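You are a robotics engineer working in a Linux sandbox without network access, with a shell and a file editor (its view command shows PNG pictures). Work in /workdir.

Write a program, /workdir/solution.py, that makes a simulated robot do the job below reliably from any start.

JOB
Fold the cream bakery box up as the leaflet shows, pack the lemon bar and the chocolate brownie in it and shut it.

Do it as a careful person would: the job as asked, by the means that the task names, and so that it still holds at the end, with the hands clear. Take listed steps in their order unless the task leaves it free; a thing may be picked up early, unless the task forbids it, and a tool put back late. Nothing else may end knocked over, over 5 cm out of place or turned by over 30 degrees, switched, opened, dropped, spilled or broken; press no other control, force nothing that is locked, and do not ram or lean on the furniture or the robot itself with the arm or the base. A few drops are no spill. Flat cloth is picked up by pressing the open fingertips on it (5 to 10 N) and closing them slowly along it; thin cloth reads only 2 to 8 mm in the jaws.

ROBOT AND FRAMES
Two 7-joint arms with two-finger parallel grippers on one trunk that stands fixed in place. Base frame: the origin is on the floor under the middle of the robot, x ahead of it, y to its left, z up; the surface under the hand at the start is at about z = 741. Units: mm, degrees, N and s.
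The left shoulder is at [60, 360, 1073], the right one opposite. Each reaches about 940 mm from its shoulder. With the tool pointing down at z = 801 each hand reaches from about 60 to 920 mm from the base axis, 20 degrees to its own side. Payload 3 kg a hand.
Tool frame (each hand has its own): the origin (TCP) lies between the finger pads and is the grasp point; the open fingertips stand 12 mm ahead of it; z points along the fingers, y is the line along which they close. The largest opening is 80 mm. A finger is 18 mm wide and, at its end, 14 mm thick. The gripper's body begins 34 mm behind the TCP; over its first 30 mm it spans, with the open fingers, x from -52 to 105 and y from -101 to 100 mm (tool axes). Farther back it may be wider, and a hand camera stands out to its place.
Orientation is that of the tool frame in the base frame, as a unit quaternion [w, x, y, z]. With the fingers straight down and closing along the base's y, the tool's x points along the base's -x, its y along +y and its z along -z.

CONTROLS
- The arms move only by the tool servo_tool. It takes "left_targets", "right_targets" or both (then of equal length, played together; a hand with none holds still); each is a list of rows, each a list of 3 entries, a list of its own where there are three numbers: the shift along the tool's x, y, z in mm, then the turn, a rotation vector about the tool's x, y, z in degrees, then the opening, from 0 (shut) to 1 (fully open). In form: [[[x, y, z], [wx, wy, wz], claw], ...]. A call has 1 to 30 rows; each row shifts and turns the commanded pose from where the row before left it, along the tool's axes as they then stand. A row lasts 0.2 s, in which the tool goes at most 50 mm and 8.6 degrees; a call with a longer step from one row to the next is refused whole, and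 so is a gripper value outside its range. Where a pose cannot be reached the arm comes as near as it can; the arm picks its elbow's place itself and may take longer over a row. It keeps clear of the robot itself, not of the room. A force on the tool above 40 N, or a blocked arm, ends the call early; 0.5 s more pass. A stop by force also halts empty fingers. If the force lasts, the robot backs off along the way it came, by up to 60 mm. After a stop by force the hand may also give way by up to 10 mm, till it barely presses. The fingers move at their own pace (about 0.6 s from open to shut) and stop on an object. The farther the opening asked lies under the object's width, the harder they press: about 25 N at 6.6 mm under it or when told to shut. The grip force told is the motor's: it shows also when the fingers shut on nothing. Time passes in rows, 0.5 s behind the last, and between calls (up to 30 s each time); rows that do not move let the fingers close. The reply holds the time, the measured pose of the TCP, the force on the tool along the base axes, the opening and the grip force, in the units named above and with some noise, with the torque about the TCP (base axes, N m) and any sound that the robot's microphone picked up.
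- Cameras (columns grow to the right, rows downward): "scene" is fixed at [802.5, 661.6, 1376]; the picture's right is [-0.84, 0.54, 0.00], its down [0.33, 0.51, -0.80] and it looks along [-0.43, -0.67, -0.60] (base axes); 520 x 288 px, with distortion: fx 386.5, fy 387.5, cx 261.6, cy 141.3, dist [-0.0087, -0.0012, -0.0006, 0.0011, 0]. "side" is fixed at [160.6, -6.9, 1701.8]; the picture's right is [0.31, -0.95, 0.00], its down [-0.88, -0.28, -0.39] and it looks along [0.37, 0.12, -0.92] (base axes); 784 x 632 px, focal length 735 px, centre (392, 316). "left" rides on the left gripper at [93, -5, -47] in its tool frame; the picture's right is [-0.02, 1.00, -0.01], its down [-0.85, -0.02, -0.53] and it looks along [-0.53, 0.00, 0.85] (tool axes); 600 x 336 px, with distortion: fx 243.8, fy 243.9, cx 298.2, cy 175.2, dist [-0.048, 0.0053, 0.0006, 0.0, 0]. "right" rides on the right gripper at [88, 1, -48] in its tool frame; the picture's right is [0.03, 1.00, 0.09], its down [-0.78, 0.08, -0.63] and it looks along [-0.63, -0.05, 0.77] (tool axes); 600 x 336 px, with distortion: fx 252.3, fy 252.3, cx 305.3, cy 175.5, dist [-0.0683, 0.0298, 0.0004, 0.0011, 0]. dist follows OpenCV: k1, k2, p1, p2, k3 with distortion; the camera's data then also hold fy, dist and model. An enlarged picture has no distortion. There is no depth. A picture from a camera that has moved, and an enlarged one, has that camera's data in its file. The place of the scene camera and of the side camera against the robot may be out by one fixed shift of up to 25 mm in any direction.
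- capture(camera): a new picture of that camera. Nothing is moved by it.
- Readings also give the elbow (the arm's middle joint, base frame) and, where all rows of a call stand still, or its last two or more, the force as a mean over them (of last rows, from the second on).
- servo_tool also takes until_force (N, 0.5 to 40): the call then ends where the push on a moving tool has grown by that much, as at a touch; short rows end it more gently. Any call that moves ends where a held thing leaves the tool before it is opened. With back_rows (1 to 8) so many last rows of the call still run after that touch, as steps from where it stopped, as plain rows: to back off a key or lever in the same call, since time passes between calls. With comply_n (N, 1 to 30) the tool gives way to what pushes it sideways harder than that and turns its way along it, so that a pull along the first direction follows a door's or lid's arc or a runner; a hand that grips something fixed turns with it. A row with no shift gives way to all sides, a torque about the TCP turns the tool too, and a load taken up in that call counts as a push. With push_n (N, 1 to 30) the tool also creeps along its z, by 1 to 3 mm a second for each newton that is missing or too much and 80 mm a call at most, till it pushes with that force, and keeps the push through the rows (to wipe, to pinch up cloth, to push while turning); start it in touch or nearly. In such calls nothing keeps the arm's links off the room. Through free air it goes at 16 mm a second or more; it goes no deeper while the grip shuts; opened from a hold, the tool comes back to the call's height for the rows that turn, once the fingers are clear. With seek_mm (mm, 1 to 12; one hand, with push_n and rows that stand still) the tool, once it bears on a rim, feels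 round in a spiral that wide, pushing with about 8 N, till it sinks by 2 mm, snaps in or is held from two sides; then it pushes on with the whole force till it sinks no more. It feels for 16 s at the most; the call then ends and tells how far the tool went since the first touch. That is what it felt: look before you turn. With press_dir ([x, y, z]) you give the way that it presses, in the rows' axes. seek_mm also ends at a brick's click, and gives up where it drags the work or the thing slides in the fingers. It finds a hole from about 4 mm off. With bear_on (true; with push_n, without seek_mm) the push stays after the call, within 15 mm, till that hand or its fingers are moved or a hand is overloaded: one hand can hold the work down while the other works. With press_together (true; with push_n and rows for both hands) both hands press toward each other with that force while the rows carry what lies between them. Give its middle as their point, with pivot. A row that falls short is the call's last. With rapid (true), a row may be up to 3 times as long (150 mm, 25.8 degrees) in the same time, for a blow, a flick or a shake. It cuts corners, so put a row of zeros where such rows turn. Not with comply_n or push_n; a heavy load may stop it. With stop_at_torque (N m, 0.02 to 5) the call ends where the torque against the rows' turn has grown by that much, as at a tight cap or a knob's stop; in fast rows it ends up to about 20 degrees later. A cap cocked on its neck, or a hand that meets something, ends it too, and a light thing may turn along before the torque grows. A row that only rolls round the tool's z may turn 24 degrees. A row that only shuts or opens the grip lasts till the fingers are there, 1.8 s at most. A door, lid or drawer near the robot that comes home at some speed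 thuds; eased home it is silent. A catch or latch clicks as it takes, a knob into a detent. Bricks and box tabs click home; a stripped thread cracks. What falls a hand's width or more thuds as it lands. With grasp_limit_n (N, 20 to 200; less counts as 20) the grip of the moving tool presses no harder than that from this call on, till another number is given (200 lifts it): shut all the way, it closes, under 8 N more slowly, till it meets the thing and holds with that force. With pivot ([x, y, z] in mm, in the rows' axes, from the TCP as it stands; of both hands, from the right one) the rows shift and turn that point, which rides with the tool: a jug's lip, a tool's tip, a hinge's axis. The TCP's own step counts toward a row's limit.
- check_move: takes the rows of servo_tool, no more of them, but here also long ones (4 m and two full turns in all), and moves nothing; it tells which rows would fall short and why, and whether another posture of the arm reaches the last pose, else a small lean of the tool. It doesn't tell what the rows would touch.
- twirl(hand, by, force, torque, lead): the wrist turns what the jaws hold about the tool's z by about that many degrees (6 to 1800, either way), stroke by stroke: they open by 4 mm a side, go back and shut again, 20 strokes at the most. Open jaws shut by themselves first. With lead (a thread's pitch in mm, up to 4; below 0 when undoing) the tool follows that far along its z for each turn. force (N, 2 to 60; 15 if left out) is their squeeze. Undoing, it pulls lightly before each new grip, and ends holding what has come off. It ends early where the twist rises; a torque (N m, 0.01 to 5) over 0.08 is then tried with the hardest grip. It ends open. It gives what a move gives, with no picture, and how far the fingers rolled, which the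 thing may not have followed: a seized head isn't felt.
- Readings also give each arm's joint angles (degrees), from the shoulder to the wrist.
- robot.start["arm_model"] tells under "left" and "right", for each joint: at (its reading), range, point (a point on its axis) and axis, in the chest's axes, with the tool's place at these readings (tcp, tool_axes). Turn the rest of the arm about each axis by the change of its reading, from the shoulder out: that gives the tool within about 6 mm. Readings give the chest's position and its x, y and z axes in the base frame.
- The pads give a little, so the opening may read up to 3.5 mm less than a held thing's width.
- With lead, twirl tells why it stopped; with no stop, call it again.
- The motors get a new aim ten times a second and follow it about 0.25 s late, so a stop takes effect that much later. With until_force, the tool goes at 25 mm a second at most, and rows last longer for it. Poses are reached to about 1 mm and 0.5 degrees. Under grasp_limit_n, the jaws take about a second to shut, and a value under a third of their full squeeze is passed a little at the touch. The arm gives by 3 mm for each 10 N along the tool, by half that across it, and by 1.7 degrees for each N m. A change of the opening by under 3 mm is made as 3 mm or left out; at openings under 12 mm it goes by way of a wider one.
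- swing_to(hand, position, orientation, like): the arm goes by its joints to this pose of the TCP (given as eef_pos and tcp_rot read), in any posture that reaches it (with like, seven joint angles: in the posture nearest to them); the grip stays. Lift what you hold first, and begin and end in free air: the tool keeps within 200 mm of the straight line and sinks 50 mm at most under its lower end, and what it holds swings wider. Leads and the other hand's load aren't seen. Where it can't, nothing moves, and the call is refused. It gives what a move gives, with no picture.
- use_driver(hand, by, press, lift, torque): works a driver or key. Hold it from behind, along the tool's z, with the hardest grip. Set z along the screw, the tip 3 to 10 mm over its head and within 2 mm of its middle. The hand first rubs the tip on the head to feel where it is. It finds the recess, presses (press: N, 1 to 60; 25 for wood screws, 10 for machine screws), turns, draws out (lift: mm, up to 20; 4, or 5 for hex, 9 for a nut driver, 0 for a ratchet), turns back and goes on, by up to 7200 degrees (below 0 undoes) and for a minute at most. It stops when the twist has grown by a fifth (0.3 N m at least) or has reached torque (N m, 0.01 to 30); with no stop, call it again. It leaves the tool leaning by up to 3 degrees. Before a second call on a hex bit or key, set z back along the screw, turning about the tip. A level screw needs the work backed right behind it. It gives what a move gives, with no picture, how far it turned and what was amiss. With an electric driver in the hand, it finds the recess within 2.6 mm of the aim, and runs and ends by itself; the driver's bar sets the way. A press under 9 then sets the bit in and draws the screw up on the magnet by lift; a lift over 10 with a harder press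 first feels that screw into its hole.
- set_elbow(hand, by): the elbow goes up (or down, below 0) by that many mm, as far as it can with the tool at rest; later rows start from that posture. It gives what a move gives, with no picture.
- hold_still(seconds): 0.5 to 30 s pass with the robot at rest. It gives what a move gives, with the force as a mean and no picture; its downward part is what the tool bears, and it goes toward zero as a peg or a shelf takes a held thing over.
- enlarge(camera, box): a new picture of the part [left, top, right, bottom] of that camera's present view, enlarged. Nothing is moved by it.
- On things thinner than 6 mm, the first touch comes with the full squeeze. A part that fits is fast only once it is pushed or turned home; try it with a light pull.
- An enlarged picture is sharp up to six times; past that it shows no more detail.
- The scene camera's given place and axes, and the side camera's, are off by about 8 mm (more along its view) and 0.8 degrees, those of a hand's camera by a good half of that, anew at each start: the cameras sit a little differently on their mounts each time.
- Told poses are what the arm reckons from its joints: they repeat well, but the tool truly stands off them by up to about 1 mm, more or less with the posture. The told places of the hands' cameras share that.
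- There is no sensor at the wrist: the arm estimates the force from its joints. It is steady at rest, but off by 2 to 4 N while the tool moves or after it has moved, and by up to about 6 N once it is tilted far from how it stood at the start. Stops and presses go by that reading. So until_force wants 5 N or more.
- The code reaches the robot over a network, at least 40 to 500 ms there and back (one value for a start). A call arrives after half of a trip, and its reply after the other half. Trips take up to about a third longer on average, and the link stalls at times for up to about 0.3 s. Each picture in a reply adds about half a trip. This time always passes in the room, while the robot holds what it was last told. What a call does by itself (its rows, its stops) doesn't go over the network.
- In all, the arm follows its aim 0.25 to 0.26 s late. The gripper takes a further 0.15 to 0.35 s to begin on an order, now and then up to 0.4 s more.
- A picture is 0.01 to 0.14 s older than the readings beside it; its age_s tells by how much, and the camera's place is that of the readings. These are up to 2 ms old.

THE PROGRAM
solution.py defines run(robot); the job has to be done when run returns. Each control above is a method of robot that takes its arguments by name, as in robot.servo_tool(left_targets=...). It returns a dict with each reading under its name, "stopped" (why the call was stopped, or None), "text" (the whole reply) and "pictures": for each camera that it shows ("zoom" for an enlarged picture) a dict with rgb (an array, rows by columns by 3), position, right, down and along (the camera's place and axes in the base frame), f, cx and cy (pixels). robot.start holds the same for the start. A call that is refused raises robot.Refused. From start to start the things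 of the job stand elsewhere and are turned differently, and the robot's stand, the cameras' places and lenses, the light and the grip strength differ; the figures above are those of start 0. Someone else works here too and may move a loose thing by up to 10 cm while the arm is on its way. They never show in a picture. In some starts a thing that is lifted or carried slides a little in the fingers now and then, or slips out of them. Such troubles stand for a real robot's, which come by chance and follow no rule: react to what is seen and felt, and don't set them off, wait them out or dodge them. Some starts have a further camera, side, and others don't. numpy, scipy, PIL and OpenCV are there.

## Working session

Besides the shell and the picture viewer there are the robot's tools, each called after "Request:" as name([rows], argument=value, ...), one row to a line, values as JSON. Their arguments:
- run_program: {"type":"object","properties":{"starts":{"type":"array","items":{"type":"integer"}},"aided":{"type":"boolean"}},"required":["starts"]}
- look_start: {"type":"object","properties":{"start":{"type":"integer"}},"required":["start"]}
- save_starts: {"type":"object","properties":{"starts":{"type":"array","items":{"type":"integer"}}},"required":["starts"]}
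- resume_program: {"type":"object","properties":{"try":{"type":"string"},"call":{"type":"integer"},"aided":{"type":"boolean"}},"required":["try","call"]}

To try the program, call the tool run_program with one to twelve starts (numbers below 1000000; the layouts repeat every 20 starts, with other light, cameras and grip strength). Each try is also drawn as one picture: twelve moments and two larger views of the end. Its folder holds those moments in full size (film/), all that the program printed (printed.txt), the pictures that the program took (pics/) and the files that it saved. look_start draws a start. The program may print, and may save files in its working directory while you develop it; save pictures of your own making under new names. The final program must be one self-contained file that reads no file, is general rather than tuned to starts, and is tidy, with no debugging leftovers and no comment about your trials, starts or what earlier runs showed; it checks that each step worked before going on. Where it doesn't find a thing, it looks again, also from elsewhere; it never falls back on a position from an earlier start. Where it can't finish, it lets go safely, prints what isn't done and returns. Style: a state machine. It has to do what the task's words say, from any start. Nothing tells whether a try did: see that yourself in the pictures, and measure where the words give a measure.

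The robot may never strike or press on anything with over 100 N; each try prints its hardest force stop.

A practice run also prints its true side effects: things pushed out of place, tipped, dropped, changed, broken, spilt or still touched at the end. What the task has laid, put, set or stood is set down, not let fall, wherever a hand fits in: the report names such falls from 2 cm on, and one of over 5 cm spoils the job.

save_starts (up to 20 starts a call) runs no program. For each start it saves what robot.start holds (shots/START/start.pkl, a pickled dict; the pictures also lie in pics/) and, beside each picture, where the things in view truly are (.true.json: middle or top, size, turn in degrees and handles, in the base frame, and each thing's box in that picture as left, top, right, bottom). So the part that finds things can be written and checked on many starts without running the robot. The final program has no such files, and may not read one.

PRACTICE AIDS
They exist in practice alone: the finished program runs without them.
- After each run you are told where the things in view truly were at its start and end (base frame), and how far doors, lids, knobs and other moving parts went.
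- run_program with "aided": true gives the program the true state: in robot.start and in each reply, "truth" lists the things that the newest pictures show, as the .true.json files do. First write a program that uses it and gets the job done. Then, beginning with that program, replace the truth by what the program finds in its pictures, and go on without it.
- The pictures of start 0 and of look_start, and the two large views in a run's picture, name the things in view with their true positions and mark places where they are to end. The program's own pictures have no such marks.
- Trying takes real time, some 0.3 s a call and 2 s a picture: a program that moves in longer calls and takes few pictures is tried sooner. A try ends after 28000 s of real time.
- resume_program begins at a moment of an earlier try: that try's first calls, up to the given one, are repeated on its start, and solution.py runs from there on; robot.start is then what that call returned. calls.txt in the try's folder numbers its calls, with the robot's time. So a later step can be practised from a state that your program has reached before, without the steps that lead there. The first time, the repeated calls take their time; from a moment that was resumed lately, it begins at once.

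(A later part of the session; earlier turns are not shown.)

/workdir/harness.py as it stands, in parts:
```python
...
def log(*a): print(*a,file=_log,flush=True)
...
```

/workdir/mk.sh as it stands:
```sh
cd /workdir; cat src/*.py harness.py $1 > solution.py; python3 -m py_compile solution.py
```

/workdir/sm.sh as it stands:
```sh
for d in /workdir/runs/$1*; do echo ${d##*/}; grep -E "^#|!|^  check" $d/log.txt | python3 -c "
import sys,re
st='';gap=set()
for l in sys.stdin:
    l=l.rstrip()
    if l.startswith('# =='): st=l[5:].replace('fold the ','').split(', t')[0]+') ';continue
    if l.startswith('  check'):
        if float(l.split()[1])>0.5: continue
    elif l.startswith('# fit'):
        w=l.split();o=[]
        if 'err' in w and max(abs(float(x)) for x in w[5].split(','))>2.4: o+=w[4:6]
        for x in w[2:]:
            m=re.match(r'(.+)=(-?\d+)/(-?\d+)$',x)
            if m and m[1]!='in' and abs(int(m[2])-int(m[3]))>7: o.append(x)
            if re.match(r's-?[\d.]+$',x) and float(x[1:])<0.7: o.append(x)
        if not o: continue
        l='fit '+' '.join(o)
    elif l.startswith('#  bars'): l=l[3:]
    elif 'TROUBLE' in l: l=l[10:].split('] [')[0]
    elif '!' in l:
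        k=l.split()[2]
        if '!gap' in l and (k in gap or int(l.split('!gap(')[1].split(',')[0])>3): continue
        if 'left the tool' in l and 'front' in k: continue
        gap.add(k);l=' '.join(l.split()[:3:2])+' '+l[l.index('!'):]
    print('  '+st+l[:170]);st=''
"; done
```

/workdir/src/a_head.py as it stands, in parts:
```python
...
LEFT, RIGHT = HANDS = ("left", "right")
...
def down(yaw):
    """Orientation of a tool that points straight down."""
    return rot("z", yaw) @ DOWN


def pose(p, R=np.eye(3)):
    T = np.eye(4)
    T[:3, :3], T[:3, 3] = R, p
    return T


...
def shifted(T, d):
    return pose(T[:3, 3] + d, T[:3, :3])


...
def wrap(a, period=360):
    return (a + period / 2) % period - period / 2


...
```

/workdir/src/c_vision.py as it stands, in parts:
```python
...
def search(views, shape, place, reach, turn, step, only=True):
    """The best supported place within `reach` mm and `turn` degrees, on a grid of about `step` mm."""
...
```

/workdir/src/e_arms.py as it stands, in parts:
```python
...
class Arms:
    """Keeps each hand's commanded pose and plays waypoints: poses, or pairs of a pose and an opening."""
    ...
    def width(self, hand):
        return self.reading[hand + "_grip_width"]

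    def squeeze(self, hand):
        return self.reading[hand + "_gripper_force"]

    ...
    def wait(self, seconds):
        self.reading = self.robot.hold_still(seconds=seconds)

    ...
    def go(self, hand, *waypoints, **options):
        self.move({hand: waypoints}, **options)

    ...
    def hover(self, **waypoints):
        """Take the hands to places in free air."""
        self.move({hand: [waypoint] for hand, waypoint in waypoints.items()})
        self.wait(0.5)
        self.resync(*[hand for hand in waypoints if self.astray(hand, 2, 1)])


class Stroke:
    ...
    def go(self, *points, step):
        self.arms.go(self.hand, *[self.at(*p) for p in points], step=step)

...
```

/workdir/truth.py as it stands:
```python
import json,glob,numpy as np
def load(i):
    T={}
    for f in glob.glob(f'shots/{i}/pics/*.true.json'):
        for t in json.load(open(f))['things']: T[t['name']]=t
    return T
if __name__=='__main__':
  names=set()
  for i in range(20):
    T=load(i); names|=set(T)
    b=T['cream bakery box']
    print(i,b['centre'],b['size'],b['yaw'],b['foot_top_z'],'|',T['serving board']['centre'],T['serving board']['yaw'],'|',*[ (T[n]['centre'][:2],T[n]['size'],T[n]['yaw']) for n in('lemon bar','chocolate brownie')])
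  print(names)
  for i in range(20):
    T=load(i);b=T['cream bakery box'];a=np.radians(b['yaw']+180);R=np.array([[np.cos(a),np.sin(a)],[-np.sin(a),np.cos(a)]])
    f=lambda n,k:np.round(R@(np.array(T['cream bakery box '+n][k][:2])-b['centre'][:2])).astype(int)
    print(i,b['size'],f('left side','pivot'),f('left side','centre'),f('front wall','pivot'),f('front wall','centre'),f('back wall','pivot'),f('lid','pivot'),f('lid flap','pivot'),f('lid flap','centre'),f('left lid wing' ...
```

```bash
cd /workdir; sed -i 's/elif l.startswith(.#  bars.): l=l\[3:\]/elif l.startswith(chr(35)+chr(32)*2+"bars".strip()):\n        if min([float(x) for x in re.findall(r" s([0-9.]+)",l)] or [0])>1: continue/; s/"bars".strip()/'"'bars'"'/; s/r" s(\[0-9.\]+)"/r'"' s([0-9.]+)'"'/' sm.sh; ./sm.sh 072
```

```text
072_start60
  lock the front wall (call 174) 209 land:4<fold_front:33 !heard: click, click
  pack the first bar (call 305) Trouble('the lemon bar is not in the fingers') ['pack_bar', 'check_grip'
  lower the lid (call 476) 489 lower_lid:23 !STOP stopped in row 16 (right hand): the force on the tool passed its limit at 40 N (the readings are from after th
  Bump('a hand met something') ['lower_lid', 'go', 'move'
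  fit ba=44/64
072_start61
  lock the front wall (call 171) 194 land:4<fold_front:33 !heard: click, click
072_start62
  lock the front wall (call 177) 200 land:4<fold_front:33 !heard: click, click
072_start63
  lock the front wall (call 174) 201 land:4<fold_front:33 !heard: click, click
  pack the second bar (call 344) 374 pack_bar:36 !STOP stopped in row 14 (left hand): the held thing left the tool; the commanded pose is now the measured one
072_start64
072_start65
  far back ear (call 99) 105 approach:8<slide:8 !STOP stopped in row 4 (right hand): the force on the tool passed its limit at 44 N (the readings are from after the
  Bump('a hand met something') ['fold_ear', 'make_room', 'slide', 'approach', 'move'
  fit s+=89/71 e++=69/89
  far back ear (call 112) fit s+=89/31 e+-=-16/-3 e++=69/89
  fit s+=89/31 e+-=-16/-3 e++=69/89
  fit s+=89/48 e++=69/89
  Trouble('the ear does not stay in') ['fold_ear'
  fit s+=89/48 e++=69/89
  far back ear (call 165) fit s+=89/31 e++=69/89
  191 fold_ear:19 !STOP stopped in row 10 (right hand): the held thing left the tool; the commanded pose is now the measured one
  fit s+=89/48 e++=69/89
  near front ear (call 199) fit s+=89/48 e++=69/89
  fit s+=89/48 e++=69/89
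  near back ear (call 231) fit s0.68 s+=89/48 e++=69/89
  lock the front wall (call 252) 271 fold_front:28 !STOP stopped in row 9 (left hand): the force on the tool passed its limit at 45 N (the readings are from after the
  Bump('a hand met something') ['fold_front', 'go', 'move'
  fit s+=89/9 e++=69/56 fr=47/55
  lock the front wall (call 277) Trouble('the box has been moved') ['fold_front', 'make_room', 'slide', 'approach', 'check_place'
  fit s+=89/9 e++=69/56 fr=46/55
  lock the front wall (call 287) 290 hover:2<approach:6 !gap(0, 'm7', 'fb') j3 3.6 -16.1 s+=8 e++=58 fr=58 ri=52 box=349,-329,-29t0 !left hand out of reach, approached as far as the arm can: row 4 (row 4
  291 wait:1<hover:3 !gap(0, 'm7', 'fb') j3 3.6 -16.0 fr=57
  Trouble('the box has been moved') ['fold_front', 'make_room', 'slide', 'approach', 'check_place'
  fit s+=89/9 e++=69/56 fr=46/55
  lock the front wall (call 297) Trouble('a hand fell short of its aim') ['fold_front', 'make_room', 'slide', 'approach', 'hover', 'move'
  fit s+=89/9 e++=69/56 fr=47/55
  lock the front wall (call 303) Trouble('a hand fell short of its aim') ['fold_front', 'make_room', 'slide', 'approach', 'hover', 'move'
072_start66
  lock the front wall (call 173) Trouble('the tabs are not in their slots') ['fold_front'
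  lock the front wall (call 229) 253 land:4<fold_front:33 !heard: click, click
072_start67
  far side (call 58) fit s+=113/87
  far front ear (call 81) fit s+=113/85
  far back ear (call 99) fit s+=113/87 e+-=-32/84
  Trouble('the ear does not stay in') ['fold_ear'
  fit s+=113/87 e+-=-32/84
  far back ear (call 123) fit s+=113/86 e+-=-31/89
  Trouble('the ear does not stay in') ['fold_ear'
  fit s+=113/86 e+-=-31/89
  far back ear (call 147) fit s+=113/87 e+-=74/91
  near front ear (call 167) fit s0.59 s+=113/87 e+-=74/91
  near back ear (call 188) fit s+=113/87 e+-=74/91
  lock the front wall (call 207) fit s0.65 s+=113/87 e+-=74/91
  Trouble('the tabs are not in their slots') ['fold_front'
  fit s0.64 s+=113/87 e+-=74/91
  lock the front wall (call 263) 295 land:4<fold_front:33 !heard: click, click
  fit s+=113/89 e+-=74/91
  near wing (call 302) fit s+=113/89 e+-=74/91
  fit s+=113/89 e+-=74/91
  far wing (call 344) fit s+=113/89 e+-=74/91
  flap (call 367) fit s+=113/89 e+-=74/91
  pack the first bar (call 392) fit s+=113/89 e+-=74/91
  437 pack_bar:30 !STOP stopped in row 3 (left hand): the held thing left the tool; the commanded pose is now the measured one
  fit s+=113/89 e+-=74/91
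  pack the second bar (call 449) 479 pack_bar:36 !STOP stopped in row 14 (left hand): the held thing left the tool; the commanded pose is now the measured one
  fit s+=113/88 e+-=74/91
  raise the lid (call 485) fit s+=113/89 e+-=74/91
  lower the lid (call 507) fit s+=113/89 e+-=74/91
  shut the lid (call 529) fit s+=113/89 e+-=74/91
```

```bash
cd /workdir && awk '/== pack the first bar/{f=1} /== pack the second/{f=0} f' runs/072_start60/log.txt | grep -vE "views_from|set_posture|wait:1<hover" | sed -E 's/ e\([^)]*\)//g' | cut -c1-170 | head -90
```

```text
# == pack the first bar (call 305, t 685)
306 servo pack_bar:5 R(153,-224,230) F(-0,1,-0) w80.1/80.0/0.0 
#  bars lem 509,333,158,742,98,47,25 s1.42 bro 499,231,-1,750,95,46,25 s1.37
314 servo hover:2<pack_bar:24 L(-282,323,77) F(1,0,-0) w77.0/75.2/0.1 
317 servo pack_bar:27 L(-282,322,27) F(1,1,1) w77.0/75.2/0.1 
318 servo grip_softly:7<pack_bar:29 L(-282,322,28) F(2,1,0) w77.0/75.2/0.0 
319 hold_ wait:1<grip_softly:8 
320 servo grip_softly:9<pack_bar:29 L(-282,322,27) F(1,1,1) w47.0/46.2/0.0 
321 hold_ wait:1<grip_softly:10 Lw46.5/46.2/0.3 
322 hold_ wait:1<mean_squeeze:3 
323 hold_ wait:1<mean_squeeze:3 Lw46.5/46.2/0.5 
324 hold_ wait:1<mean_squeeze:3 
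325 servo grip_softly:7<pack_bar:29 L(-282,322,28) F(0,0,0) w75.6/75.2/0.0 
326 hold_ wait:1<grip_softly:8 
327 servo grip_softly:9<pack_bar:29 L(-282,323,27) F(1,1,0) w45.9/43.2/6.4 lem=514,332,763,158,0
328 hold_ wait:1<grip_softly:10 Lw43.4/43.2/1.6 
329 hold_ wait:1<mean_squeeze:3 Lw43.4/43.2/1.2 
330 hold_ wait:1<mean_squeeze:3 Lw43.4/43.2/0.9 
331 hold_ wait:1<mean_squeeze:3 Lw43.4/43.2/1.6 
332 servo grip_softly:7<pack_bar:29 L(-281,323,28) F(0,1,-0) w75.3/75.2/0.0 
333 hold_ wait:1<grip_softly:8 
334 servo grip_softly:9<pack_bar:29 L(-282,323,27) F(1,1,0) w47.6/41.0/0.0 
335 hold_ wait:1<grip_softly:10 Lw41.4/41.0/1.0 
336 hold_ wait:1<mean_squeeze:3 Lw41.4/41.0/1.8 
337 hold_ wait:1<mean_squeeze:3 Lw41.4/41.0/1.2 
338 hold_ wait:1<mean_squeeze:3 Lw41.4/41.0/1.5 
339 servo grip_softly:7<pack_bar:29 L(-281,323,28) F(1,1,-0) w75.3/75.2/0.2 
340 hold_ wait:1<grip_softly:8 
341 servo grip_softly:9<pack_bar:29 L(-281,323,27) F(1,1,0) w47.6/39.2/0.0 
342 hold_ wait:1<grip_softly:10 Lw39.8/39.2/1.8 lem=515,331,764,158,0
343 hold_ wait:1<mean_squeeze:3 Lw39.5/39.2/2.3 lem=515,331,763,158,0
344 hold_ wait:1<mean_squeeze:3 Lw38.9/39.2/1.0 lem=514,332,763,159,0
345 hold_ wait:1<mean_squeeze:3 Lw38.4/39.2/4.0 lem=515,332,763,159,0
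346 servo pack_bar:30 L(-282,322,75) F(2,-0,-0) w38.9/39.2/0.0 lem=515,331,763,159,0
347 hold_ wait:1<mean_squeeze:3 
348 hold_ wait:1<mean_squeeze:3 
349 hold_ wait:1<mean_squeeze:3 
# TROUBLE Trouble('the lemon bar is not in the fingers') ['pack_bar', 'check_grip'] [15.0, 14.7, -10.2, 146.5, 7.6, 19.1, -23.6] [4.9, 7.6, -4.6, 124.7, 0.6, 47.7, -45.2]
350 hold_ wait:1<mean_squeeze:3 
351 hold_ wait:1<mean_squeeze:3 
352 hold_ wait:1<mean_squeeze:3 
353 servo rise:2<let_go:11 L(-281,322,77) F(1,-0,-0) w38.9/39.2/0.1 
# fit True 591.9,-87.2,-30.2,740.7 err -1.1,-0.2,-0.2,-0.8 s0.89 s-=88/89 e--=89/86 e-+=90/90 s+=87/89 e+-=86/85 e++=90/90 fr=89/89 in=90/99 w-=55/54 w+=58/57 fl=99/97 0.
# == pack the first bar (call 358, t 770)
359 servo pack_bar:5 R(153,-223,230) F(-0,1,0) w80.1/80.0/0.1 
#  bars lem 515,331,158,750,91,44,25 s1.40 bro 499,231,-1,750,95,46,25 s1.36
367 servo hover:2<pack_bar:24 L(-277,323,77) F(1,1,1) w70.8/71.6/0.1 
370 servo pack_bar:27 L(-277,323,27) F(2,1,1) w70.8/71.6/0.0 
371 servo grip_softly:7<pack_bar:29 L(-277,322,28) F(2,1,0) w70.8/71.6/0.1 
372 hold_ wait:1<grip_softly:8 
373 servo grip_softly:9<pack_bar:29 L(-277,323,27) F(2,1,0) w42.6/42.6/0.2 
374 hold_ wait:1<grip_softly:10 Lw42.6/42.6/0.3 
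375 hold_ wait:1<mean_squeeze:3 
376 hold_ wait:1<mean_squeeze:3 
377 hold_ wait:1<mean_squeeze:3 
378 servo grip_softly:7<pack_bar:29 L(-277,322,28) F(1,0,-1) w71.7/71.6/0.0 lem=515,332,763,159,0
379 hold_ wait:1<grip_softly:8 
380 servo grip_softly:9<pack_bar:29 L(-277,322,27) F(2,1,-1) w42.0/39.6/5.9 
381 hold_ wait:1<grip_softly:10 Lw40.0/39.6/1.3 lem=515,331,763,158,0
382 hold_ wait:1<mean_squeeze:3 Lw40.0/39.6/1.6 
383 hold_ wait:1<mean_squeeze:3 Lw40.0/39.6/0.5 
384 hold_ wait:1<mean_squeeze:3 Lw40.0/39.6/1.4 
385 servo grip_softly:7<pack_bar:29 L(-277,323,28) F(2,0,-1) w72.0/71.6/0.0 lem=515,332,763,158,0
386 hold_ wait:1<grip_softly:8 
387 servo grip_softly:9<pack_bar:29 L(-277,322,27) F(2,0,-1) w41.7/37.3/10.9 lem=515,331,763,158,0
388 hold_ wait:1<grip_softly:10 Lw36.7/37.3/4.1 
389 hold_ wait:1<mean_squeeze:3 Lw36.7/37.3/3.4 
390 hold_ wait:1<mean_squeeze:3 Lw36.7/37.3/3.8 
391 hold_ wait:1<mean_squeeze:3 Lw36.7/37.3/4.1 
392 servo pack_bar:30 L(-277,323,75) F(1,-1,-2) w36.7/37.3/3.9 lem=515,332,810,158,0
393 servo pack_bar:33 L(-64,36,75) F(0,1,-0) w36.7/37.3/4.1 lem=555,-23,810,72,0
394 servo pack_bar:33 L(-36,-3,74) F(1,1,-1) w36.7/37.3/3.7 lem=560,-71,809,60,0
397 servo pack_bar:36 L(-36,-4,21) F(1,0,4) w36.7/37.3/3.7 lem=560,-72,757,60,0
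398 servo grip:1<pack_bar:37 L(-36,-3,21) F(1,1,2) w43.7/44.3/0.1 box=591,-85,-30t0 lem=559,-70,757,60,0
399 servo pack_bar:39 L(-36,-3,77) F(1,1,-2) w43.7/44.3/0.1 lem=560,-70,757,60,0
# fit True 589.8,-85.2,-29.6,740.7 err -1.2,-0.2,0.4,-0.8 s0.91 s-=88/89 e--=89/86 e-+=90/90 s+=87/89 e+-=86/85 e++=90/90 fr=89/89 in=90/99 w-=55/54 w+=58/57 fl=99/97 0.5
#  bars lem 559,-71,60,743,90,43,25 s1.23
```

```bash
cd /workdir && awk '/== raise the lid/{f=1} /== shut the/{f=0} f' runs/072_start60/log.txt | grep -vE "views_from|set_posture|wait:1<hover" | sed -E 's/ (lem|cho)=[^ ]*//g' | cut -c1-230 | head -32; grep "lower_lid:23" runs/072*/log.txt | sed -E 's/ (lem|cho)=[^ ]*//g' | cut -c10-230
```

```text
# == raise the lid (call 454, t 939)
455 servo approach:3<hold_front:3 L(-162,178,77) e(0.6,0.7,-0.0) F(1,-0,-0) w80.1/80.0/0.0 R(84,-215,77) e(-0.1,-0.2,-0.2) F(1,0,1) w56.0/56.0/0.2 
458 servo hover:2<approach:6 L(-103,73,77) e(0.4,0.6,-0.3) F(1,0,1) w80.1/80.0/0.1 R(84,-215,77) e(-0.1,-0.1,-0.0) F(-1,-0,-0) w56.0/56.0/0.1 
462 servo approach:8<hold_front:3 L(-103,73,61) e(0.1,0.4,-0.0) F(0,-0,1) w80.1/80.0/0.1 R(84,-215,24) e(0.1,0.1,0.1) F(1,-0,0) w56.0/56.0/0.0 
463 servo land:4<press:2 L(-103,73,54) e(0.5,0.3,8.0) F(-6,0,16) w79.2/80.0/0.0 ri=82 in=98
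464 servo raise_lid:11 L(-102,73,54) e(1.0,0.3,7.9) F(-4,0,15) w79.5/80.0/0.0 R(77,-215,24) e(-0.1,0.4,0.3) F(1,1,0) w23.8/24.0/0.9 fr=90 ri=83 in=96 w+=65 box=590,-86,-31t0
465 servo grip:1<raise_lid:12 L(-101,73,54) e(1.8,-0.2,7.7) F(-3,-1,15) w79.8/80.0/0.1 R(76,-214,25) e(-0.6,1.1,0.6) F(-0,4,1) w2.8/0.0/26.2 fr=89 w+=90 box=592,-87,-30t0
466 servo raise_lid:13 L(-101,73,54) e(2.2,0.4,7.8) F(-1,0,14) w80.1/80.0/0.1 R(78,-116,137) e(0.6,-1.4,0.2) F(4,-0,-2) w2.8/0.0/25.3 e+-=87 e--=87 ri=84 in=95 ba=60 li=4 box=592,-87,-30t1
467 hold_ wait:1<raise_lid:14 L(-101,74,54) e(2.3,0.7,7.7) F(-1,1,14) w80.1/80.0/0.1 R(78,-116,137) e(0.5,-1.2,0.5) F(4,-0,-1) w2.8/0.0/26.0
468 servo raise_lid:15 L(-101,73,54) e(2.4,0.1,7.7) F(-1,0,15) w80.1/80.0/0.0 R(76,-187,88) e(-0.6,1.0,1.0) F(-0,3,-1) w2.8/0.0/26.1 e+-=86 ba=29 li=-1 box=592,-87,-30t0
469 servo grip:1<raise_lid:16 L(-101,73,54) e(2.4,0.0,7.7) F(-0,-0,14) w80.1/80.0/0.0 R(77,-189,87) e(-0.2,-0.2,0.5) F(1,0,0) w59.9/60.0/0.0 e+-=85 ba=26 w+=57
470 servo raise_lid:17 L(-101,73,54) e(2.4,0.0,7.7) F(-0,-1,14) w80.1/80.0/0.0 R(77,-162,138) e(-0.1,-0.1,1.0) F(-0,1,1) w59.9/60.0/0.1 
471 servo withdraw:4<look:2 L(-162,177,78) e(0.2,-0.1,0.5) F(1,-1,0) w80.1/80.0/0.0 R(77,-162,137) e(-0.2,-0.1,-0.3) F(0,2,1) w59.9/60.0/0.0 w-=53 box=591,-86,-30t0
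# fit True 590.4,-86.2,-29.9,740.7 err -0.6,-0.2,0.1,-0.8 s0.90 s-=88/89 e--=89/87 e-+=90/90 s+=87/89 e+-=86/85 e++=90/90 fr=89/89 in=90/95 w-=55/53 w+=58/57 fl=99/97 ba=26/26 li=0/-1 6.3s
# == lower the lid (call 476, t 986)
477 servo approach:3<hold_front:3 L(-163,178,77) e(-0.1,0.7,0.3) F(2,-0,0) w80.1/80.0/0.0 R(135,-273,137) e(0.1,0.3,-0.4) F(1,1,0) w25.8/26.0/0.0 
480 servo hover:2<approach:6 L(-103,73,77) e(0.0,0.3,-0.4) F(0,1,-0) w80.1/80.0/0.0 R(135,-274,138) e(-0.3,0.0,-0.0) F(1,1,-0) w25.8/26.0/0.1 
484 servo approach:8<hold_front:3 L(-103,74,61) e(-0.2,0.6,0.5) F(1,-0,0) w80.1/80.0/0.0 R(135,-274,138) e(-0.3,-0.1,0.1) F(1,1,-0) w25.8/26.0/0.0 
485 servo land:4<press:2 L(-102,73,54) e(0.8,0.3,7.8) F(-6,1,16) w79.2/80.0/0.1 fr=90 box=592,-86,-30t0
486 servo lower_lid:21 L(-102,73,54) e(0.9,-0.0,7.7) F(-6,0,16) w79.2/80.0/0.1 R(135,-274,18) e(-0.5,-0.7,-0.1) F(-2,1,0) w25.8/26.0/0.0 
487 servo lower_lid:22 L(-102,73,54) e(1.1,0.1,7.7) F(-5,0,16) w79.5/80.0/0.1 R(135,-156,126) e(-0.1,-0.1,0.4) F(2,1,0) w25.8/26.0/0.0 e++=91 e-+=91 e+-=87 ba=64 li=9
488 servo lower_lid:22 L(-102,73,54) e(1.2,0.1,7.7) F(-5,1,16) w79.5/80.0/0.2 R(135,-32,115) e(-0.2,-0.2,0.3) F(0,-0,1) w25.8/26.0/0.0 e+-=90 e--=90 li=30 box=593,-86,-30t0
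489 servo lower_lid:23 L(-102,73,54) e(1.3,-0.1,8.2) F(1,0,1) w79.8/80.0/0.1 R(134,5,118) e(-0.7,1.6,7.9) F(0,1,3) w25.8/26.0/0.0 e++=90 e-+=90 fr=89 li=36 box=593,-87,-30t0 !STOP stopped in row 16 (right hand): the force on the t
# TROUBLE Bump('a hand met something') ['lower_lid', 'go', 'move'] [36.9, 30.8, -1.5, 124.4, 13.2, 17.3, -96.6] [-15.4, 50.4, 40.9, 87.4, -27.3, 60.7, -28.9]
490 servo rise:2<let_go:11 L(-101,73,76) e(0.5,0.3,-0.9) F(1,0,-1) w80.1/80.0/0.0 
# fit True 568.7,-76.8,-32.8,740.7 err -0.3,0.2,0.2,-0.8 s0.90 s-=88/89 e--=89/87 e-+=90/90 s+=87/89 e+-=86/86 e++=90/90 fr=89/89 in=90/95 w-=55/53 w+=58/57 fl=99/97 ba=44/64 li=15/16 11.0s
# == lower the lid (call 496, t 1035)
497 servo approach:3<hold_front:3 L(-167,175,76) e(0.6,0.8,-0.7) F(0,0,1) w80.1/80.0/0.0 R(135,-274,138) e(-0.2,-0.2,0.4) F(1,0,0) w25.8/26.0/0.0 ba=43
500 servo hover:2<approach:6 L(-102,73,76) e(0.9,-0.2,-0.8) F(1,0,-0) w80.1/80.0/0.1 R(135,-274,137) e(-0.2,-0.5,-0.3) F(-0,1,2) w25.8/26.0/0.2 
504 servo approach:8<hold_front:3 L(-102,73,60) e(0.7,0.4,-0.8) F(0,-0,2) w80.1/80.0/0.0 R(135,-274,137) e(-0.3,-0.2,-0.3) F(-1,1,2) w25.8/26.0/0.1 
505 servo land:4<press:2 L(-102,73,54) e(1.3,0.3,7.7) F(-8,-0,20) w79.0/80.0/0.0 fr=90 ri=85 in=94 box=570,-77,-33t0
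506 servo lower_lid:21 L(-102,73,53) e(1.3,0.3,7.6) F(-8,-1,20) w79.0/80.0/0.1 R(135,-274,19) e(-0.2,-0.5,0.8) F(1,1,1) w25.8/26.0/0.0 
start60/log.txt:489 servo lower_lid:23 L(-102,73,54) e(1.3,-0.1,8.2) F(1,0,1) w79.8/80.0/0.1 R(134,5,118) e(-0.7,1.6,7.9) F(0,1,3) w25.8/26.0/0.0 e++=90 e-+=90 fr=89 li=36 box=593,-87,-30t0 !STOP stopped in row 16 (right 
start60/log.txt:509 servo lower_lid:23 L(-101,73,53) e(1.9,0.4,7.6) F(-6,-1,20) w79.2/80.0/0.1 R(135,3,111) e(-0.3,-0.6,0.8) F(1,0,2) w25.8/26.0/0.0 e+-=89 li=40
start61/log.txt:401 servo lower_lid:23 L(-102,72,53) e(1.4,-0.3,7.1) F(-3,1,16) w79.4/80.0/0.1 R(136,3,111) e(0.4,-0.1,0.9) F(2,-1,1) w25.8/26.0/0.0 e+-=89 li=38
start62/log.txt:423 servo lower_lid:23 L(-102,74,53) e(1.3,0.7,7.4) F(-4,-3,18) w79.9/80.0/0.0 R(135,4,111) e(-0.4,0.3,1.3) F(-1,3,4) w25.7/26.0/0.1 li=37
start63/log.txt:415 servo lower_lid:23 L(-102,73,53) e(1.4,0.6,6.9) F(-4,0,15) w79.6/80.0/0.0 R(135,4,111) e(-0.3,0.5,1.0) F(-0,1,3) w25.7/26.0/0.1 li=36
start64/log.txt:417 servo lower_lid:23 L(-102,74,53) e(1.3,1.2,7.2) F(-6,-2,12) w79.6/80.0/0.1 R(135,4,112) e(-0.5,0.3,1.9) F(-1,2,2) w26.2/26.0/0.1 li=36
start66/log.txt:482 servo lower_lid:23 L(-102,73,53) e(1.2,0.0,7.5) F(-4,1,16) w79.4/80.0/0.1 R(135,3,111) e(0.0,-0.0,1.6) F(1,3,3) w26.4/26.0/0.1 li=37
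start67/log.txt:518 servo lower_lid:23 L(-102,74,54) e(1.0,1.1,7.7) F(-2,-3,17) w79.7/80.0/0.1 R(135,4,111) e(0.0,0.7,1.2) F(3,0,-0) w25.7/26.0/0.1 li=36
```

```bash
cd /workdir && cat > gr.py <<'E'
import sys,glob,re,truth,numpy as np
for a in sys.argv[1:]:
  for d in sorted(glob.glob('runs/'+a+'*')):
    n=int(d.split('start')[1]);W=truth.load(n%20)['lemon bar']['size'][1];o='';F=[];full=''
    for l in open(d+'/log.txt'):
        m=re.search(r'w([\d.]+)/([\d.]+)/([\d.]+)',l)
        if 'raise_lid:12' in l: full=re.findall(r'w([\d.]+)/([\d.]+)/([\d.]+)',l)[-1][2]
        if 'mean_squeeze' in l or 'grip_softly:10' in l: F.append(float(m[3]) if m else 0);wl=m[1] if m else '-';continue
        if F: o+=f'->{wl}@{np.mean(F):.1f}';F=[]
        if 'grip_softly:7' in l: wide=m[2]
        if 'grip_softly:9' in l: o+=f'  [{wide}>{m[2]}] {m[1]}@{m[3]}'
        if 'pack_bar:30' in l and m: o+=' '+''.join(re.findall(r'(lem|cho)=',l))+f' up {m[3]} |'
    print(n,'W',W,'full',full,o)
E
python3 gr.py 072; ls x*.py; cat runs/070*/printed.txt | head -50 | cut -c1-250
```

```text
60 W 46.0 full 26.2   [75.2>46.2] 47.0@0.0->-@0.2  [75.2>43.2] 45.9@6.4->43.4@1.3  [75.2>41.0] 47.6@0.0->41.4@1.4  [75.2>39.2] 47.6@0.0->38.4@2.3 lem up 0.0 |->-@0.0->-@0.0  [71.6>42.6] 42.6@0.2->-@0.1  [71.6>39.6] 42.0@5.9->40.0@1.2  [71.6>37.3] 41.7@10.9->36.7@3.9 lem up 3.9 |  [73.5>44.5] 46.2@0.2->43.7@1.3  [73.5>42.6] 45.4@6.5->42.6@1.2  [73.5>40.2] 46.2@0.0->40.3@1.7  [73.5>38.7] 42.8@6.3->37.5@4.5 cho up 4.9 |
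61 W 45.0 full 21.9   [72.2>43.2] 43.3@0.9->43.3@1.1  [72.2>40.6] 41.4@2.8->41.4@2.3 lem up 2.7 |  [72.8>43.8] 38.0@8.3->43.7@2.8  [72.8>40.8] 41.8@1.9->41.8@2.0 cho up 2.3 |
62 W 46.0 full 44.2   [73.0>44.0] 58.5@0.0->44.0@1.8  [73.0>42.6] 52.8@0.0->42.2@2.7 lem up 2.4 |  [73.6>44.6] 55.0@0.0->44.9@1.0  [73.6>42.1] 54.6@0.0->42.2@2.9 cho up 2.3 |
63 W 48.0 full 36.9   [75.2>46.2] 55.4@0.1->45.2@2.0 lem up 1.9 |  [75.5>46.5] 56.9@0.0->46.3@1.1  [75.5>44.0] 54.1@0.1->44.2@4.3 cho up 2.7 |
64 W 47.0 full 36.8   [73.8>44.8] 55.0@0.7->43.6@1.8  [73.8>43.6] 49.5@0.0->43.4@2.2 lem up 2.0 |  [74.1>45.1] 55.0@0.0->45.1@0.8  [74.1>42.2] 49.4@0.2->41.9@3.5 cho up 3.2 |
65 W 48.0 full  
66 W 46.0 full 20.5   [73.7>44.7] 43.6@2.2->43.4@1.6  [73.7>42.9] 43.3@1.4->43.3@1.7  [73.7>41.2] 42.4@2.6->42.4@2.2 cho up 2.5 |  [73.0>44.0] 44.3@1.5->44.2@1.3  [73.0>41.6] 43.1@1.6->42.4@2.5 lem up 2.2 |
67 W 50.0 full 27.9   [76.2>47.2] 48.0@2.5->47.5@1.1  [76.2>44.5] 47.5@11.5->44.6@3.3 lem up 3.1 | lem up 3.0 |  [76.8>47.8] 50.4@0.0->47.8@1.0  [76.8>45.1] 47.5@7.4->45.4@2.5 cho up 2.5 |
x1.py
x2.py
x3.py
```

```bash
cd /workdir && ls -d runs/06[4-9]* runs/070*; cat x3.py; for d in runs/069* runs/070*; do grep -v "^[0-9]* \(servo\|hold\)" $d/log.txt | cut -c1-600 | head -14; done; python3 -c "
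import truth;print(truth.load(0)['lemon bar'])"
```

```text
runs/064_start51
runs/065_start51
runs/066_start51
runs/067_start51
runs/068_start51
runs/069_start51
runs/070_start51
def run(robot):
    j=load_job(robot,'060*/state_161*');a=j.arms;T=a.aim[LEFT]
    for z in(1,2,3.5,5,0):
        a.go(LEFT,shifted(T,[0,0,-z]),step=.7)
    for t in(-3,0,3,0,-6,0,6,0):
        a.go(LEFT,T@about(np.array([0,0,8.]),rot('x',t)),turn=2)
    a.grip(LEFT,24)
B 54>44.6/3 54>44.3/4 54>44.8/2 58>45.4/2 58>44.8/3 60>44.8/3 57>45.4/3 57>44.8/3 54>44.6/3 54>44.8/3 55>45.4/2 56>44.5/3 58>44.8/3 55>44.8/3 54>44.6/3 58>45.4/2 57>44.8/2 54>45.4/2 55>45.2/2 56>44.3/3 55>45.2/3 56>45.2/2 54>44.6/2 54>44.5/3 55>45.2/2 58>44.6/3 54>45.4/2 58>44.8/3 58>44.5/3 58>44.8/3
comply 45.4/3 44.3/3! 43.9/4! 42.7/4! 45.5/2 45.2/3 43.7/4! 45.2/3 44.8/3! 45.4/3
A 44.8/3!['2'] 45.5/2[] 45.2/2!['3'] 43.6/4!['3'] 45.2/3!['3'] 43.7/4!['3'] 45.2/3[] 44.6/3!['3'] 45.2/2[] 44.5/3!['2']
twirl 46.1/0 time_s: 1364.7|left_eef_pos: [377.3, 26.1, 768.1]|left_tcp_rot: [-0.001, 0.638, 0.77, 0.001]|left_force: [0.5, -1.5, -1.6]|left_mean force: [0.44, -1.58, -1.51]|left_moment: [0.01, -0.1, 0.09]|left_grip_width: 46.1|left_gripper_force: 0.0|left_joint angles: [42.0, 23.8, 3.4, 142.6, -5.8, 13.8, -28.5]|left_elbow: [207.8, 221.1, 1329.1]|right_eef_pos: [480.4, -507.2, 968.7]|right_tcp_rot: [0.001, -0 None
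56.2/0 45.2/0 56.2/0 45.2/0
44.5 [55.6 43.9  2.4  0. ] [58.4 44.4  3.2  0. ] [64.4 44.8  4.1  0. ]
44 [55.6 43.6  2.5  0. ] [58.1 44.   3.4  0. ] [62.8 44.5  4.4  0. ]
44 [55.4 43.   2.6  0. ] [58.2 43.9  3.5  0. ] [63.5 44.6  4.2  0. ]
43.5 [55.6 42.7  3.   0. ] [57.7 43.6  3.8  0. ] [60.5 44.1  5.2  0. ]
43 [55.4 42.5  3.2  0. ] [57.9 43.5  4.   0. ] [60.5 43.9  5.4  0. ]
42 [55.4 40.9  0.   0. ] [57.3 42.4  3.3  0. ] [60.5 43.7  6.2  0. ]
{'name': 'lemon bar', 'centre': [514.0, 332.0, 763.0], 'size': [96.0, 46.0, 25.0], 'yaw': 159.0, 'tilt': 0, 'foot_top_z': [751.0, 775.0], 'box': [239, 107, 298, 191]}
```

```bash
cd /workdir && cat > x4.py <<'E'
def run(robot):
    import truth as _t
    a=Arms(robot);names=('lemon bar','chocolate brownie')
    def tr(): return {t['name']:t for t in a.reading['truth']}
    a.go(LEFT,pose([450,170,1080],down(-90)));S=tr()
    def F(n=3):
        r=[]
        for _ in range(n): a.wait(0.5);r.append((a.width(LEFT),a.squeeze(LEFT)))
        return np.mean(r,0)
    for name in names:
        b=S[name];W=b['size'][0]/2.083;T=pose([*b['centre'][:2],b['foot_top_z'][0]+5+12],down(wrap(b['yaw']+110,180)-110));wide=W+27
        a.hover(left=(shifted(T,[0,0,60]),wide));a.go(LEFT,T,step=6)
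        def close(s):
            a.go(LEFT,shifted(T,[0,0,1]),opening=wide,grasp_limit_n=20);a.wait(0.5);a.go(LEFT,T,opening=W-s);e=(W-a.width(LEFT),a.squeeze(LEFT));a.wait(1);w,f=F(2)
            return f'{e[0]:.0f}@{e[1]:.0f}>{W-w:.1f}@{f:.1f}'
        o=[]
        for s in (2,3,4):
            t=close(s);a.go(LEFT,shifted(T,[0,0,12]),step=6);z0=tr()[name]['centre'][2];a.wait(12);a.go(LEFT,shifted(T,[0.3,0,12]));z1=tr()[name];a.go(LEFT,T,step=3)
            o.append(f"{t} lift {z0-b['centre'][2]:.0f},{z1['centre'][2]-b['centre'][2]:.0f} t{z1['tilt']}")
        log(name[:3],f'{W:.1f}',' | '.join(o))
        log('   ',*[close(4.2) for _ in range(16)])
        a.go(LEFT,T,opening=wide);a.go(LEFT,shifted(T,[0,0,60]))
E
./mk.sh x4.py
```

```text
(no output)
```

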